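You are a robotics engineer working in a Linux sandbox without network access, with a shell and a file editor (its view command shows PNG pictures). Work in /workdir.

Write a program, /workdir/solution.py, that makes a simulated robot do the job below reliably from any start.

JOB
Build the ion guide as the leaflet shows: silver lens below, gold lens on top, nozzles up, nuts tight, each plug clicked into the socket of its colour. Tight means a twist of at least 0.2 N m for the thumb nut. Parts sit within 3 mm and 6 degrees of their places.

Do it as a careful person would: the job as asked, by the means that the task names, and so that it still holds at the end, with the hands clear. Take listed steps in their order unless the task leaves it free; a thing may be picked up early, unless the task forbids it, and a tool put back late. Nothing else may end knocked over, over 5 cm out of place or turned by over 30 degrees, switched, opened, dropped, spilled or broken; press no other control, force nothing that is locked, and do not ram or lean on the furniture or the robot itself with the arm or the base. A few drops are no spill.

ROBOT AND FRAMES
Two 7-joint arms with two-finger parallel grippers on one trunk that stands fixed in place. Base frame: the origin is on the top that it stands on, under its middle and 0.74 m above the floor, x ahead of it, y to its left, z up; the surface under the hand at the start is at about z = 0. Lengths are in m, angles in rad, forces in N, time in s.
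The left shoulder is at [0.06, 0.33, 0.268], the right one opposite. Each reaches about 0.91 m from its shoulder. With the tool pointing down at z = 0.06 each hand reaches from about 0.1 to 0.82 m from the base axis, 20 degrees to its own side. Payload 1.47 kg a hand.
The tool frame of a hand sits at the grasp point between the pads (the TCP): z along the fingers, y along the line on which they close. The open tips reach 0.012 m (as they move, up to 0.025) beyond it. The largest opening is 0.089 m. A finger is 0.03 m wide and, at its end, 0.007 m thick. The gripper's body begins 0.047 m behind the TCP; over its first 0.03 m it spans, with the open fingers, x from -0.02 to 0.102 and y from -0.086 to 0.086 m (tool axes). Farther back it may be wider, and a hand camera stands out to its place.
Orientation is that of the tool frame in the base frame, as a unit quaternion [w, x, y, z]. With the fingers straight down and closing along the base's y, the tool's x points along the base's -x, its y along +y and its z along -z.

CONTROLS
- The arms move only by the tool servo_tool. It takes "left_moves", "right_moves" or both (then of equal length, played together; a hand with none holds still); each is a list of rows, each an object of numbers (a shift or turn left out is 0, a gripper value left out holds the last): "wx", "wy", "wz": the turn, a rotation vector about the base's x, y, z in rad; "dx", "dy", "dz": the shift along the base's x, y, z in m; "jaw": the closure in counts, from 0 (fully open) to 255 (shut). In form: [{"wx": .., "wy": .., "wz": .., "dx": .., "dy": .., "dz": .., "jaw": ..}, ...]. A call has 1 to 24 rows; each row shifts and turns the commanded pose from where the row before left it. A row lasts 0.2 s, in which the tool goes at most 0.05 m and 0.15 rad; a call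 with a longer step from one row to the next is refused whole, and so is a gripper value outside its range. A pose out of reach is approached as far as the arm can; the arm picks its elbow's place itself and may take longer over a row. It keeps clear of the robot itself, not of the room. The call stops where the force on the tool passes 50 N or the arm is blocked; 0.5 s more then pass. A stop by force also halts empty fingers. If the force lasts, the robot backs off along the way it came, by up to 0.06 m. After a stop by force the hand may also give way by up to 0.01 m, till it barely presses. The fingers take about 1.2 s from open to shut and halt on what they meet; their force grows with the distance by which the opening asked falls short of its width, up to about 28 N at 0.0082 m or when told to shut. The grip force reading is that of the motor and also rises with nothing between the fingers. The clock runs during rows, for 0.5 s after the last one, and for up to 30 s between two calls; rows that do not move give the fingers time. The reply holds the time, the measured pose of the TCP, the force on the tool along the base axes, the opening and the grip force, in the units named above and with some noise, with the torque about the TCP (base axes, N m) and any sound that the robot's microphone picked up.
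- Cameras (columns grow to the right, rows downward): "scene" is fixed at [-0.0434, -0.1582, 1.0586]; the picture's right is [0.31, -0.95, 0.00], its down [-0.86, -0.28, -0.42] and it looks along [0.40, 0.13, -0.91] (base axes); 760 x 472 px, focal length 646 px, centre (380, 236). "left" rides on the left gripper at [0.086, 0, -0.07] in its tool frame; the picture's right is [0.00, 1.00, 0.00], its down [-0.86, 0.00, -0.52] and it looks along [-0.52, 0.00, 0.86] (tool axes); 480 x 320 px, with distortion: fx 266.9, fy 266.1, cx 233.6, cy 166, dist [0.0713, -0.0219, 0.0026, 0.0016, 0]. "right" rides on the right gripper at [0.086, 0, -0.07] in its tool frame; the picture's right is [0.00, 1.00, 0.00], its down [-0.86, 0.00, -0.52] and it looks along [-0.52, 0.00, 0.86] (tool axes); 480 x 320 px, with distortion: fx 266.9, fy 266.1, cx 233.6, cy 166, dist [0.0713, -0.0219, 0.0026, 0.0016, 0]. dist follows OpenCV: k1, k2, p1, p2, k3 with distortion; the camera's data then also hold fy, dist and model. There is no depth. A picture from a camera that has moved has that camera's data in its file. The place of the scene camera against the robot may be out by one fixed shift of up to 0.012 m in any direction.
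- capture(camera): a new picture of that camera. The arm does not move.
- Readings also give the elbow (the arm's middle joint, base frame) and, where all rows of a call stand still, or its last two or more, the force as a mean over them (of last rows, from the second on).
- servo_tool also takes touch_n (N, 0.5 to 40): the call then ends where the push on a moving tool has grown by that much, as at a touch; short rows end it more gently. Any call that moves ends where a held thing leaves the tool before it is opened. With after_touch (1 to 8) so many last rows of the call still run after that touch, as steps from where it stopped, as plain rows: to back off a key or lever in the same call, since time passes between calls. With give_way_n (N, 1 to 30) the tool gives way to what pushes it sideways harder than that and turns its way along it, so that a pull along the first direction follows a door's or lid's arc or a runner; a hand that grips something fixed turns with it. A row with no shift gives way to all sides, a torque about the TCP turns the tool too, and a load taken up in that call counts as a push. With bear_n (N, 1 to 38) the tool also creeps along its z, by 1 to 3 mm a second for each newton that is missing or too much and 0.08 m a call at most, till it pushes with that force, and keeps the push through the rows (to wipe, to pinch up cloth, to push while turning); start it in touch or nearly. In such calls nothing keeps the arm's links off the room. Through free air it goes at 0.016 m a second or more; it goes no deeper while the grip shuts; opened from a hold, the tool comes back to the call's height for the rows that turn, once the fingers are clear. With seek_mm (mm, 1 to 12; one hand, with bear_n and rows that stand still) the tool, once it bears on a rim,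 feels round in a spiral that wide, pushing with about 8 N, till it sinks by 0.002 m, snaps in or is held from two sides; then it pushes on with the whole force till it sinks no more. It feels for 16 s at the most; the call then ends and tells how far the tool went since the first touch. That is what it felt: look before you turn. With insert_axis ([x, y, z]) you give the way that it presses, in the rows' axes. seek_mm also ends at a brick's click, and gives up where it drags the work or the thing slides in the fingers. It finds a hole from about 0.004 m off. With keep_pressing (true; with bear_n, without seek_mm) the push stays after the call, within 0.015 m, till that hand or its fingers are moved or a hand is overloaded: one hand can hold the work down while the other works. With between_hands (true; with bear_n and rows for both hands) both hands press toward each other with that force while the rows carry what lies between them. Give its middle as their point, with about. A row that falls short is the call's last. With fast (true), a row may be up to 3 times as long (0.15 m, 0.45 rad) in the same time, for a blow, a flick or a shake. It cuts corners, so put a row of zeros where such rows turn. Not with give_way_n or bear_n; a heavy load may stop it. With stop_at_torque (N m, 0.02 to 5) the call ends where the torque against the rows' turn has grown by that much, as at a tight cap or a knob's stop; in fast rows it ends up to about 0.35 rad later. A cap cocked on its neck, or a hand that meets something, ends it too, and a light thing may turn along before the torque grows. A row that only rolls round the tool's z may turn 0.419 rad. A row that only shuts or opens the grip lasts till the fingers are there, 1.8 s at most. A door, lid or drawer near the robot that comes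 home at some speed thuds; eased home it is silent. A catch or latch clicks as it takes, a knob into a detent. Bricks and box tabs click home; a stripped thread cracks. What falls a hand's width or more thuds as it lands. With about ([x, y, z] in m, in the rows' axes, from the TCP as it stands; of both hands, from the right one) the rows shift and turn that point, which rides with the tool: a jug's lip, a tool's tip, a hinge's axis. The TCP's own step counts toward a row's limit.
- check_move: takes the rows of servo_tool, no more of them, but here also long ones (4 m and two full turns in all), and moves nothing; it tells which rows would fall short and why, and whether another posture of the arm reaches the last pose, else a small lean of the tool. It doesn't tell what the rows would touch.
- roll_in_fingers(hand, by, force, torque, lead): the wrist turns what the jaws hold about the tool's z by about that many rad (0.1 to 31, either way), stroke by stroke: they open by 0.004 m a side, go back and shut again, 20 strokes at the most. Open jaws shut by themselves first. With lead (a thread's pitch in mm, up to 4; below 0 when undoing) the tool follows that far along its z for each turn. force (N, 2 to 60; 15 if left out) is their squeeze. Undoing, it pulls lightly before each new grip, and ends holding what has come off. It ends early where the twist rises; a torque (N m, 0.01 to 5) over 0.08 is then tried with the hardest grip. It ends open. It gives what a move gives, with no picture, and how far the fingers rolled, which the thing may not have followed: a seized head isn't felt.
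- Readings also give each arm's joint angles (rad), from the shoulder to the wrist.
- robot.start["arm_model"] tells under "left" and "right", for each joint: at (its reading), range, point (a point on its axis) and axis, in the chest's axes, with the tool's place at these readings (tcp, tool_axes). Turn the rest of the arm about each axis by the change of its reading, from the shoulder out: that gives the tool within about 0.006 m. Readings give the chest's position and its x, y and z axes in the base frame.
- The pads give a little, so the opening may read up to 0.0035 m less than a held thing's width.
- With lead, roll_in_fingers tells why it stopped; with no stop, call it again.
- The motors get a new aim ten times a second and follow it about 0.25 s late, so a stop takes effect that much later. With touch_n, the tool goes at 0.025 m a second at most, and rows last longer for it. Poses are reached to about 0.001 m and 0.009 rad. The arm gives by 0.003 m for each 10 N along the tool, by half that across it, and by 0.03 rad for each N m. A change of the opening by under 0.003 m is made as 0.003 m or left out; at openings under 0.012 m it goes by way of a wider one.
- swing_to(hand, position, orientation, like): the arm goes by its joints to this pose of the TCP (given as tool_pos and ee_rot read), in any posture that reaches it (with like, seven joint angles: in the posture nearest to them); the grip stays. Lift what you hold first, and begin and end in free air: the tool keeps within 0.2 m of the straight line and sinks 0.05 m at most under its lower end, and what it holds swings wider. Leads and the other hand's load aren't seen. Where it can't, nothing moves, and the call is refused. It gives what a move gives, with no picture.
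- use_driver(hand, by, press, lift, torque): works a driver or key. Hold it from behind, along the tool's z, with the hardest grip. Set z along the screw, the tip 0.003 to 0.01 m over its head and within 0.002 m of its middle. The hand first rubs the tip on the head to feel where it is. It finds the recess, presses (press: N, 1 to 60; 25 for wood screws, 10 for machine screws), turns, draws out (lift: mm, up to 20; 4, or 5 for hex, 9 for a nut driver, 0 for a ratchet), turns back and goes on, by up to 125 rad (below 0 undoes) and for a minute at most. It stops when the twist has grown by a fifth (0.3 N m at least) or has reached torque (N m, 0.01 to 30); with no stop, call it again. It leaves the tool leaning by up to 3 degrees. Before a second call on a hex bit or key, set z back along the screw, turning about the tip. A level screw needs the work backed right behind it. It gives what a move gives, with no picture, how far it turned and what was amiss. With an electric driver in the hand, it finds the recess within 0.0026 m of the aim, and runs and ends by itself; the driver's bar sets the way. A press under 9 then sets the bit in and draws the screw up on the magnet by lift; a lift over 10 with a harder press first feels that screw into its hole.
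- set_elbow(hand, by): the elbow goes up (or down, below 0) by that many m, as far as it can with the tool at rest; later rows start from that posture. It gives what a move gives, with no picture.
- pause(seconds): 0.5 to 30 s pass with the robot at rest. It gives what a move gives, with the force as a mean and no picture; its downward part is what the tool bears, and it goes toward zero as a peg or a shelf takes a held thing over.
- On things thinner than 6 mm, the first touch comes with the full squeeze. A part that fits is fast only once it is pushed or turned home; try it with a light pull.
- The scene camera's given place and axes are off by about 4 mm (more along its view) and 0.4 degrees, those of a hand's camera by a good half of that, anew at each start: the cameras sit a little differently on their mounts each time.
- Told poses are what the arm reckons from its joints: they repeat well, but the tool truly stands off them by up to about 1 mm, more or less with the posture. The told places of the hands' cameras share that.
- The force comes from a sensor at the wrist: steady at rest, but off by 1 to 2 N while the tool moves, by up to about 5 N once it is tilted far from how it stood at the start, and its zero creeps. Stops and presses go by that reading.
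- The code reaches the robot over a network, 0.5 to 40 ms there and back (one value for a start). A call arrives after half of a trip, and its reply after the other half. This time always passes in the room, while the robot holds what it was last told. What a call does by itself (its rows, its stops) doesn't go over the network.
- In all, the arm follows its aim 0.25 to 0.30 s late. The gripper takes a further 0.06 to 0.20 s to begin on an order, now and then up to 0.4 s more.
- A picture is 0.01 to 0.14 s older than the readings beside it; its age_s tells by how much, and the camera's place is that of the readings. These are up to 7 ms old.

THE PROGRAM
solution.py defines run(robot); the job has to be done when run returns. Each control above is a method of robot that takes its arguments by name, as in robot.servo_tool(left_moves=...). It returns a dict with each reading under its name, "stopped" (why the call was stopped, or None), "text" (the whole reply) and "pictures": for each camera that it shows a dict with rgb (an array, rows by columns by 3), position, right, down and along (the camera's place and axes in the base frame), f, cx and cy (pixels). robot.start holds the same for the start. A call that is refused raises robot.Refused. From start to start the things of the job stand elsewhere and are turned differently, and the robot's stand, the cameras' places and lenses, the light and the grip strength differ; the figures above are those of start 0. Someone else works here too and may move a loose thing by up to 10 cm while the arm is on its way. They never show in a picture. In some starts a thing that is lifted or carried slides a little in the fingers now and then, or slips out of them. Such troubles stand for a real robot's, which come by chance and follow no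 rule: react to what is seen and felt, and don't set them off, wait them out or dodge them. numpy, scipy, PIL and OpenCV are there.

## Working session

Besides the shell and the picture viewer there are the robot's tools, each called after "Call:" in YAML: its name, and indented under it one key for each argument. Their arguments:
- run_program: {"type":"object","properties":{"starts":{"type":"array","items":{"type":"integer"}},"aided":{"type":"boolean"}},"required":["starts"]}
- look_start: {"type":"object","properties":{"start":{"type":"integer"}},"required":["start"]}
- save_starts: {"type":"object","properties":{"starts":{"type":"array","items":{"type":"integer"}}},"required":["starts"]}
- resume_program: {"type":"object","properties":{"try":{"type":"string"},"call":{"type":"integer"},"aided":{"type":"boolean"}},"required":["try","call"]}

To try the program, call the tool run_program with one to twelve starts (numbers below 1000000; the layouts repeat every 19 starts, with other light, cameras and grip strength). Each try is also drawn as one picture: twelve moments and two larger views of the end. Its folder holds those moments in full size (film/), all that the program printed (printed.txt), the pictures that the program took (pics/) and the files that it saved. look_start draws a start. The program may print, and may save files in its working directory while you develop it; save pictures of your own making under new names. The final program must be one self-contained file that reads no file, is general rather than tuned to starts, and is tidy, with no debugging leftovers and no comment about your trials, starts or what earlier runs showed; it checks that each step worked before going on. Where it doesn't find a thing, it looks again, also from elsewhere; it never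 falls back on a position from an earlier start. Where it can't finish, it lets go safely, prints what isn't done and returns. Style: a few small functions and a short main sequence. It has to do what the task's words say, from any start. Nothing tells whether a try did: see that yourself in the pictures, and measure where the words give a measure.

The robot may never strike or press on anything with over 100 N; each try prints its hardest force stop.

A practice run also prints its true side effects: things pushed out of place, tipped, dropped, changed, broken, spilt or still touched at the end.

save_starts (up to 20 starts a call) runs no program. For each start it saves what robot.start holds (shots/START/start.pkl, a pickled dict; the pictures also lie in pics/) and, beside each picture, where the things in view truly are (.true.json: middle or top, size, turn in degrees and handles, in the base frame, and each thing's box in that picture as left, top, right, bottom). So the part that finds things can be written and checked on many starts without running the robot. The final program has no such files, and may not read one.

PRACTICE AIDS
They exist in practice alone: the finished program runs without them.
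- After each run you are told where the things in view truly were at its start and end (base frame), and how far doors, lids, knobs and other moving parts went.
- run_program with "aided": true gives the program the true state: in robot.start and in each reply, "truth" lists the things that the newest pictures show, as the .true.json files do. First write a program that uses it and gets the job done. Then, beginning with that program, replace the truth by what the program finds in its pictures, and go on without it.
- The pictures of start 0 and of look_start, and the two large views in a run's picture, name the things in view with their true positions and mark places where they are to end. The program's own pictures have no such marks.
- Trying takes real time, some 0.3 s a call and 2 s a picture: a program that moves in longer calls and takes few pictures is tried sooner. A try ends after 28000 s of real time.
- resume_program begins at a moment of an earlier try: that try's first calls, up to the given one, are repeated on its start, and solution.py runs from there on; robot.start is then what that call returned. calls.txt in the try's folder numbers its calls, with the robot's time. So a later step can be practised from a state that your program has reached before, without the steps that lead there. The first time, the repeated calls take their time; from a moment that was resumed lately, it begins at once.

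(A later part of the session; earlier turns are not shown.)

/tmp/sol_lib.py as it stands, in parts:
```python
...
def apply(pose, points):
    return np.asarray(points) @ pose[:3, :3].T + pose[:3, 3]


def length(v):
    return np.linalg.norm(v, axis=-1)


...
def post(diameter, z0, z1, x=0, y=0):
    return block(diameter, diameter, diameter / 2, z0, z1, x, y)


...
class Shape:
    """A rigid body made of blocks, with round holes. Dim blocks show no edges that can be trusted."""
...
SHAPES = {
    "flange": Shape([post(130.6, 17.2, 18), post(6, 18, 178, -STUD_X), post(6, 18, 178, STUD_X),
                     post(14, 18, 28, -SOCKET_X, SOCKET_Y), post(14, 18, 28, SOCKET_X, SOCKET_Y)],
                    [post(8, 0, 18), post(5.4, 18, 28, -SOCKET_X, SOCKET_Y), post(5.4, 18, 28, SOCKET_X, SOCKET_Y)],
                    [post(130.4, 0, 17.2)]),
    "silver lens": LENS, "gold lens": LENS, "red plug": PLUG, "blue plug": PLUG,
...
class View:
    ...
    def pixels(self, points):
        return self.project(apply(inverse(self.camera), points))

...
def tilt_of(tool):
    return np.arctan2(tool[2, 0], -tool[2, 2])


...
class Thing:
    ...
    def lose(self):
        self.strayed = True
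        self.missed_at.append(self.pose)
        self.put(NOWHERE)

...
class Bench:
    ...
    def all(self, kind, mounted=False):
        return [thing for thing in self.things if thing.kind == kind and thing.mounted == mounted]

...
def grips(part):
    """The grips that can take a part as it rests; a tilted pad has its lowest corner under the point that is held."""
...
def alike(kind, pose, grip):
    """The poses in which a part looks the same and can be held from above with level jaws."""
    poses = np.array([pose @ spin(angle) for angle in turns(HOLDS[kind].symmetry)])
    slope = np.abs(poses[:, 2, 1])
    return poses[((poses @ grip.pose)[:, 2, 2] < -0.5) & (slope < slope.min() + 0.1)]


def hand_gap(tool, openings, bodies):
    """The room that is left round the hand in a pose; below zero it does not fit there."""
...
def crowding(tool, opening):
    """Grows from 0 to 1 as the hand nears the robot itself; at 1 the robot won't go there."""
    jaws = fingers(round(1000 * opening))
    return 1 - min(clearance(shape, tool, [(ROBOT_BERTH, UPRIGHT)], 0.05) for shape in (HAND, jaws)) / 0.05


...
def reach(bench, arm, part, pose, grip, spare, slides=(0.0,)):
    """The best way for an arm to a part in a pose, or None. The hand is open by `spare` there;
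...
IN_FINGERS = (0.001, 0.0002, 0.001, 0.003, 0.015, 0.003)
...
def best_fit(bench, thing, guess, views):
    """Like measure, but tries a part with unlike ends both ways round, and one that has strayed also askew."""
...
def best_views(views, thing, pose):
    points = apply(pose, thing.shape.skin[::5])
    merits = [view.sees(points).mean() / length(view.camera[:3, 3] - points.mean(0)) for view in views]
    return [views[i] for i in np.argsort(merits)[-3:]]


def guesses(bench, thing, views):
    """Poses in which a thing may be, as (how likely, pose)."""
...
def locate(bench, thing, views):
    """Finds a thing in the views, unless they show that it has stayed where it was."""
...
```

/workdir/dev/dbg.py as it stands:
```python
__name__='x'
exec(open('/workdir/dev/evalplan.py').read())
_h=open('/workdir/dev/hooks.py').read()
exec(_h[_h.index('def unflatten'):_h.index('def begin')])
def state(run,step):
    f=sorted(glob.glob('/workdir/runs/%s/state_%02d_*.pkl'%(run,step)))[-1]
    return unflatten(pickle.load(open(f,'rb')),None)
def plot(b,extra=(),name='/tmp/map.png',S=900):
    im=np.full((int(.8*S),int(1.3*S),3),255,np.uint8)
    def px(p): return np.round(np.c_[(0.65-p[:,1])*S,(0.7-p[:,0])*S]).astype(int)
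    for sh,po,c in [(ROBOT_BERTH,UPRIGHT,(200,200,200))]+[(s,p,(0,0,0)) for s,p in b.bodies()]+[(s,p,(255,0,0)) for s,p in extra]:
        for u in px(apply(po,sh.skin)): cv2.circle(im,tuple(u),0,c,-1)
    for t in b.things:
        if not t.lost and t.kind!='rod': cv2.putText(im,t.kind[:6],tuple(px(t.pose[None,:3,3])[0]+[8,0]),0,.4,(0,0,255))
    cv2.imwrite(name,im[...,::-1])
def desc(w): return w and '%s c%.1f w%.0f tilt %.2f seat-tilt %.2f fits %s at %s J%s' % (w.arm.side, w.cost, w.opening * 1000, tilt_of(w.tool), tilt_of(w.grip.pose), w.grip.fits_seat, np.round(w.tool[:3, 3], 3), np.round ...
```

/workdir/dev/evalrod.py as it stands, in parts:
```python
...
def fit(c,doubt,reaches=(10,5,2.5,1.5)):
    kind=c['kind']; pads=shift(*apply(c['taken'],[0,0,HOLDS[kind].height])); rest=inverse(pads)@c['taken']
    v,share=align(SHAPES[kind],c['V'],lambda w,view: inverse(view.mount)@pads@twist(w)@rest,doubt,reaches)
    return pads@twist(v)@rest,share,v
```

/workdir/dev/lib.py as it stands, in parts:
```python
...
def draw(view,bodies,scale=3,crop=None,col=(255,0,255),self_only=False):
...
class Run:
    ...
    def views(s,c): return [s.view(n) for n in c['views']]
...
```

View /tmp/map.png

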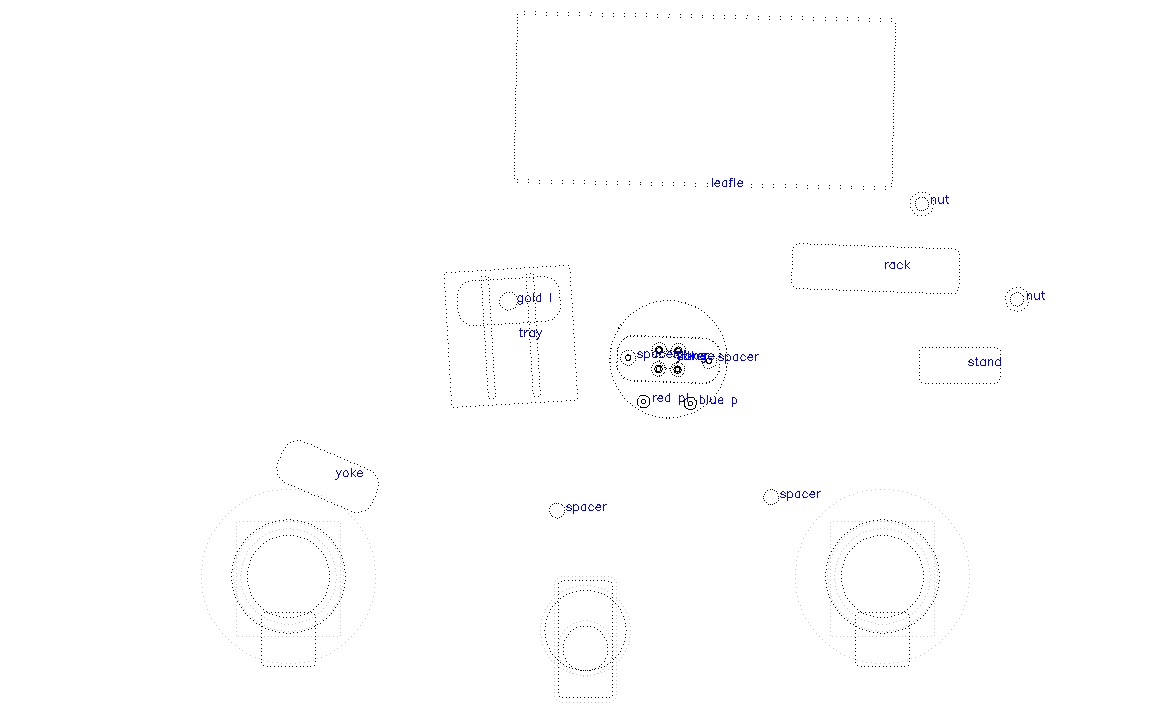

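```bash
cd /workdir && cat > /tmp/t.py <<'EOF'
exec(open('/workdir/dev/dbg.py').read())
b=state('026_start70',2); r=Run('026_start70'); c=[c for c in r.calls if c['name']=='locate'][-1]
V=r.views(c); p=b.all('silver lens')[0]; p.lose(); p.bound_for=c['bound_for']
locate(b,p,V); print(p.pose)
W=best_views(V,p,p.pose)
cv2.imwrite('/tmp/a.png',np.hstack([draw(v,[(p.shape,p.pose)],3,(450,450)) for v in W])[...,::-1])
bodies=b.bodies(p)
for g in grips(p):
  for k,pose in enumerate(alike(p.kind,p.pose,g)[:1]):
    tool=pose@g.pose; c=crowding(tool,.064); gap=hand_gap(tool,(.05,.064),bodies)
    print(np.round(tool[:3,3],3),'tilt %.2f'%tilt_of(tool),g.fits_seat,'crowd %.2f gap %.3f'%(c,gap),[desc(reach(b,a,p,p.pose,g,.014)) for a in b.arms]) if abs(tilt_of(tool))<.4 else 0
  if not len(alike(p.kind,p.pose,g)): print('none')
EOF
python /tmp/t.py | head -40
```

```text
[[-0.947  -0.2725  0.1699  0.2178]
 [ 0.2593 -0.961  -0.0959  0.0943]
 [ 0.1895 -0.0468  0.9808  0.1666]
 [ 0.      0.      0.      1.    ]]
[0.218 0.093 0.185] tilt -0.00 False crowd 0.00 gap 0.026 ['left c0.7 w64 tilt -0.00 seat-tilt 0.19 fits False at [0.218 0.093 0.185] J[ 0.9 -0.6  0.1  2.4  0.   1.4  0.7]', 'right c0.9 w64 tilt -0.00 seat-tilt 0.19 fits False at [0.218 0.093 0.185] J[ 1.1 -0.1  0.1  2.   0.   1.2  1.5]']
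[0.218 0.093 0.189] tilt -0.00 False crowd 0.00 gap 0.026 ['left c0.7 w64 tilt -0.00 seat-tilt 0.19 fits False at [0.218 0.093 0.189] J[ 0.9 -0.6  0.1  2.4  0.   1.4  0.7]', 'right c0.9 w64 tilt -0.00 seat-tilt 0.19 fits False at [0.218 0.093 0.189] J[ 1.1 -0.1  0.1  2.   0.   1.2  1.5]']
[0.22  0.093 0.189] tilt 0.30 False crowd 0.00 gap 0.026 ['left c0.8 w64 tilt 0.68 seat-tilt 0.49 fits False at [0.223 0.092 0.188] J[ 1.2 -0.1 -0.4  2.1  0.2  1.8 -2.6]', 'right c0.9 w64 tilt 0.30 seat-tilt 0.49 fits False at [0.22  0.093 0.189] J[ 1.1 -0.1  0.2  2.1 -0.3  1.2  1.7]']
[0.22  0.093 0.192] tilt 0.30 False crowd 0.00 gap 0.026 ['left c0.8 w64 tilt 0.30 seat-tilt 0.49 fits False at [0.22  0.093 0.192] J[ 1.  -0.8  0.1  2.6 -0.2  1.2  0.9]', 'right c0.9 w64 tilt 0.30 seat-tilt 0.49 fits False at [0.22  0.093 0.192] J[ 1.1 -0.1  0.2  2.1 -0.3  1.2  1.7]']
[0.216 0.094 0.189] tilt -0.30 False crowd 0.00 gap 0.026 ['left c0.7 w64 tilt -0.30 seat-tilt -0.11 fits False at [0.216 0.094 0.189] J[ 0.8 -0.4  0.   2.3  0.1  1.6  0.6]', 'right c0.9 w64 tilt -0.30 seat-tilt -0.11 fits False at [0.216 0.094 0.189] J[ 1.  -0.1  0.1  2.   0.3  1.3  1.2]']
[0.216 0.094 0.192] tilt -0.30 False crowd 0.00 gap 0.026 ['left c0.7 w64 tilt -0.30 seat-tilt -0.11 fits False at [0.216 0.094 0.192] J[ 0.8 -0.4  0.   2.3  0.1  1.6  0.6]', 'right c0.9 w64 tilt -0.30 seat-tilt -0.11 fits False at [0.216 0.094 0.192] J[ 1.  -0.1  0.1  2.   0.3  1.3  1.2]']
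[0.244 0.086 0.18 ] tilt -0.00 False crowd 0.00 gap 0.021 ['left c0.7 w64 tilt -0.00 seat-tilt 0.19 fits False at [0.244 0.086 0.18 ] J[ 0.9 -0.6  0.1  2.4 -0.   1.3  0.6]', 'right c0.9 w64 tilt -0.00 seat-tilt 0.19 fits False at [0.244 0.086 0.18 ] J[ 1.  -0.1  0.1  2.   0.   1.2  1.4]']
[0.244 0.086 0.183] tilt -0.00 False crowd 0.00 gap 0.021 ['left c0.7 w64 tilt -0.00 seat-tilt 0.19 fits False at [0.244 0.086 0.183] J[ 0.9 -0.6  0.1  2.4 -0.   1.3  0.6]', 'right c0.9 w64 tilt -0.00 seat-tilt 0.19 fits False at [0.244 0.086 0.183] J[ 1.  -0.1  0.1  2.   0.   1.2  1.4]']
[0.246 0.085 0.183] tilt 0.30 False crowd 0.00 gap 0.021 ['left c0.8 w64 tilt 0.30 seat-tilt 0.49 fits False at [0.246 0.085 0.183] J[ 0.9 -0.8  0.1  2.6 -0.2  1.1  0.8]', 'right c0.9 w64 tilt 0.30 seat-tilt 0.49 fits False at [0.246 0.085 0.183] J[ 1.1 -0.1  0.2  2.1 -0.3  1.2  1.7]']
[0.246 0.085 0.187] tilt 0.30 False crowd 0.00 gap 0.021 ['left c0.8 w64 tilt 0.30 seat-tilt 0.49 fits False at [0.246 0.085 0.187] J[ 0.9 -0.8  0.1  2.6 -0.2  1.1  0.8]', 'right c0.9 w64 tilt 0.30 seat-tilt 0.49 fits False at [0.246 0.085 0.187] J[ 1.1 -0.1  0.2  2.1 -0.3  1.2  1.7]']
[0.243 0.086 0.183] tilt -0.30 False crowd 0.00 gap 0.021 ['left c0.7 w64 tilt -0.30 seat-tilt -0.11 fits False at [0.243 0.086 0.183] J[ 0.8 -0.4  0.   2.2  0.1  1.6  0.5]', 'right c0.9 w64 tilt 0.08 seat-tilt -0.11 fits False at [0.2   0.098 0.192] J[ 1.4 -0.1 -0.1  2.   0.1  1.2 -1.7]']
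[0.243 0.086 0.187] tilt -0.30 False crowd 0.00 gap 0.022 ['left c0.7 w64 tilt -0.30 seat-tilt -0.11 fits False at [0.243 0.086 0.187] J[ 0.8 -0.4  0.   2.2  0.1  1.6  0.5]', 'right c0.9 w64 tilt 0.08 seat-tilt -0.11 fits False at [0.201 0.098 0.195] J[ 1.4 -0.1 -0.1  2.   0.1  1.2 -1.7]']
[0.191 0.101 0.19 ] tilt -0.00 False crowd 0.00 gap 0.021 ['left c0.8 w64 tilt -0.00 seat-tilt 0.19 fits False at [0.191 0.101 0.19 ] J[ 1.  -0.7  0.1  2.5  0.   1.4  0.8]', 'right c0.9 w64 tilt -0.00 seat-tilt 0.19 fits False at [0.191 0.101 0.19 ] J[ 1.1 -0.1  0.1  2.   0.   1.2  1.5]']
[0.191 0.1   0.194] tilt -0.00 False crowd 0.00 gap 0.021 ['left c0.7 w64 tilt -0.00 seat-tilt 0.19 fits False at [0.191 0.1   0.194] J[ 1.  -0.7  0.1  2.5  0.   1.4  0.8]', 'right c0.9 w64 tilt -0.00 seat-tilt 0.19 fits False at [0.191 0.1   0.194] J[ 1.1 -0.1  0.1  2.   0.   1.2  1.5]']
[0.193 0.1   0.194] tilt 0.30 False crowd 0.00 gap 0.023 ['left c0.8 w64 tilt 0.68 seat-tilt 0.49 fits False at [0.25  0.084 0.183] J[ 1.1 -0.  -0.4  2.   0.2  1.9 -2.7]', 'right c0.9 w64 tilt 0.30 seat-tilt 0.49 fits False at [0.193 0.1   0.194] J[ 1.2 -0.1  0.2  2.  -0.3  1.2  1.8]']
[0.193 0.1   0.197] tilt 0.30 False crowd 0.00 gap 0.023 ['left c0.8 w64 tilt 0.68 seat-tilt 0.49 fits False at [0.251 0.084 0.186] J[ 1.1 -0.  -0.4  2.   0.2  1.9 -2.7]', 'right c0.9 w64 tilt 0.30 seat-tilt 0.49 fits False at [0.193 0.1   0.197] J[ 1.2 -0.1  0.2  2.  -0.3  1.2  1.8]']
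[0.19  0.101 0.194] tilt -0.30 False crowd 0.00 gap 0.021 ['left c0.7 w64 tilt -0.30 seat-tilt -0.11 fits False at [0.19  0.101 0.194] J[ 0.9 -0.5  0.   2.3  0.2  1.6  0.6]', 'right c0.9 w64 tilt -0.30 seat-tilt -0.11 fits False at [0.19  0.101 0.194] J[ 1.1 -0.1  0.1  2.   0.3  1.2  1.3]']
[0.19  0.101 0.197] tilt -0.30 False crowd 0.00 gap 0.021 ['left c0.7 w64 tilt -0.30 seat-tilt -0.11 fits False at [0.19  0.101 0.197] J[ 0.9 -0.5  0.   2.3  0.2  1.6  0.6]', 'right c0.9 w64 tilt -0.30 seat-tilt -0.11 fits False at [0.19  0.101 0.197] J[ 1.1 -0.1  0.1  2.   0.3  1.2  1.3]']
```

View /tmp/a.png

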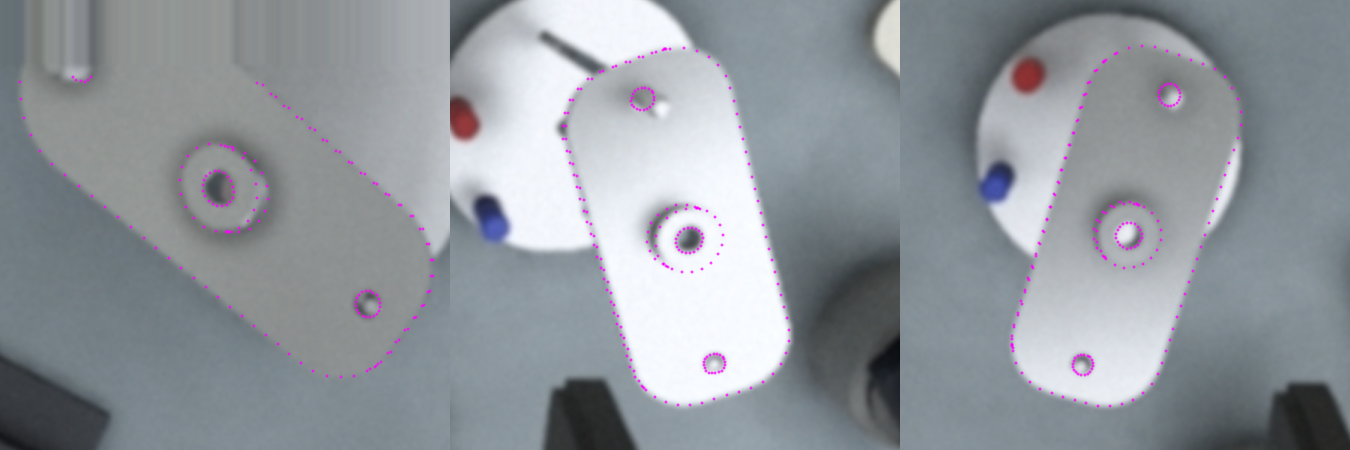

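```bash
cd /workdir && cat > /tmp/t.py <<'EOF'
exec(open('/workdir/dev/dbg.py').read())
b=state('026_start69',8); r=Run('026_start69'); c=[c for c in r.calls if c['name']=='locate'][-1]
V=r.views(c); P=b.all('rod'); p=min(P,key=lambda t:length(t.pose[:2,3]-[.415,-.263])); old=p.pose; p.lose(); p.bound_for=c['bound_for']
print([t for v in V for t in v.truth if t['name']=='pole rod' and t['tilt']>5][:1])
F=[]
for s,g in guesses(b,p,V):
    pose,q=best_fit(b,p,g,best_views(V,p,g)); F.append((np.sqrt(s*q),s,q,pose))
F.sort(key=lambda f:-f[0])
for f in F[:6]: print(np.round(f[:3],2),apply(f[3],p.shape.middle),f[3][:3,2])
W=best_views(V,p,old)
cv2.imwrite('/tmp/a.png',np.hstack([draw(v,[(SHAPES['rack'],b.rack.pose)],3,(500,500),col=(255,0,255)) for v in W])[...,::-1])
EOF
python /tmp/t.py | head -40
```

```text
[{'name': 'pole rod', 'centre': [0.391, -0.283, 0.057], 'size': [0.016, 0.016, 0.108], 'yaw': -74.0, 'tilt': 45, 'foot_top_z': [0.011, 0.104]}]
[0.49 0.59 0.4 ] [0.3846 0.1147 0.008 ] [ 0.0755 -0.9971 -0.    ]
[0.49 0.59 0.4 ] [0.3903 0.1141 0.019 ] [ 0.088  -0.9961 -0.    ]
[0.47 0.45 0.49] [ 0.3165 -0.1053  0.0301] [-0.9999 -0.0164 -0.0001]
[0.45 0.5  0.4 ] [ 0.4091 -0.2423  0.0612] [-0.1397  0.4948  0.8577]
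[0.42 0.51 0.35] [ 0.2433 -0.2826  0.0065] [-0.3937 -0.914  -0.0981]
[0.38 0.5  0.29] [ 0.4461 -0.2945  0.0611] [0.4124 0.3074 0.8576]
```

View /tmp/a.png

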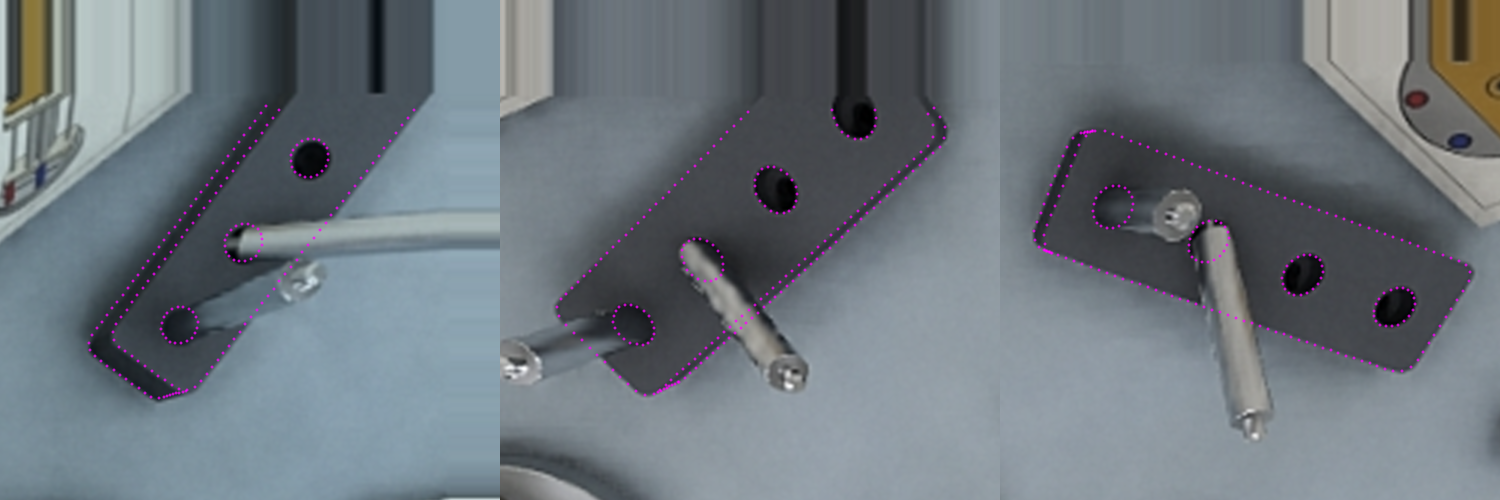

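```bash
cd /workdir && cat > /tmp/t.py <<'EOF'
import sys; sys.argv=['x','rod']
exec(open('/workdir/dev/evalrod.py').read())
V={'now':SHAPES['rod'],
 'dim8':Shape([post(5.4,0,108),post(16,9,99)],dim=[post(8,2,106)]),
 'dim8 6':Shape([post(6,0,108),post(16,9,99)],dim=[post(8,2,106)]),
 'ch1':Shape([post(6,0,108),post(8,1,107),post(16,9,99)]),
 'body10':Shape([post(5.4,0,108),post(8,2,106),post(16,10,98)]),
 'body8':Shape([post(5.4,0,108),post(8,2,106),post(16,8,100)]),
 'body10 dim8':Shape([post(5.4,0,108),post(16,10,98)],dim=[post(8,2,106)]),
 'body11 dim8':Shape([post(5.4,0,108),post(16,11,99)],dim=[post(8,2,106)]),
}
for name,sh in V.items():
    SHAPES['rod']=sh; E=[]
    for c in C:
        if c['k']!=1: continue
        p,s,v=fit(c,IN_FINGERS); E.append([*(apply(p,[0,0,.054])-c['true'])*1000,s,v[0]*1000,v[2]*1000,v[4]*100])
    print(name,np.round(np.mean(E,0),2),np.round(np.std(E,0),2))
SHAPES['rod']=sh=V['now']
ims=[]
for c in [c for c in C if c['k']==1][::9][:4]:
    v=c['V'][-1]; v.rgb=v.smooth; p,s,w=fit(c,IN_FINGERS); im=draw(v,[(sh,v.tool@p)],8); px=(v.pixels(apply(v.tool@p,[[0,0,.009],[0,0,.104]]))*8).astype(int)
    ims.append(np.vstack([im[y-170:y+170,x-170:x+170] for x,y in px]))
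cv2.imwrite('/tmp/a.png',np.hstack(ims)[...,::-1])
EOF
python /tmp/t.py
```

```text
now [-0.83  0.12 -0.37  0.82 -0.27 -0.26  2.2 ] [0.43 0.43 0.38 0.05 0.24 0.25 0.8 ]
dim8 [-0.8   0.12 -0.3   0.88 -0.25 -0.19  2.23] [0.4  0.43 0.39 0.05 0.25 0.25 0.85]
dim8 6 [-0.78  0.12 -0.33  0.79 -0.22 -0.21  2.2 ] [0.4  0.42 0.51 0.05 0.27 0.32 0.83]
ch1 [-0.79  0.12  0.01  0.73 -0.06  0.12  1.86] [0.46 0.43 0.4  0.05 0.25 0.28 0.72]
body10 [-0.76  0.12 -0.37  0.78 -0.33 -0.25  2.47] [0.44 0.43 0.39 0.05 0.24 0.25 0.85]
body8 [-0.95  0.12 -0.37  0.78 -0.2  -0.26  1.82] [0.51 0.43 0.38 0.05 0.25 0.25 0.69]
body10 dim8 [-0.66  0.12 -0.3   0.85 -0.31 -0.19  2.61] [0.41 0.43 0.39 0.05 0.25 0.26 0.88]
body11 dim8 [-0.5   0.12 -0.28  0.88 -0.24 -0.16  2.79] [0.31 0.42 0.39 0.06 0.26 0.25 1.19]
```

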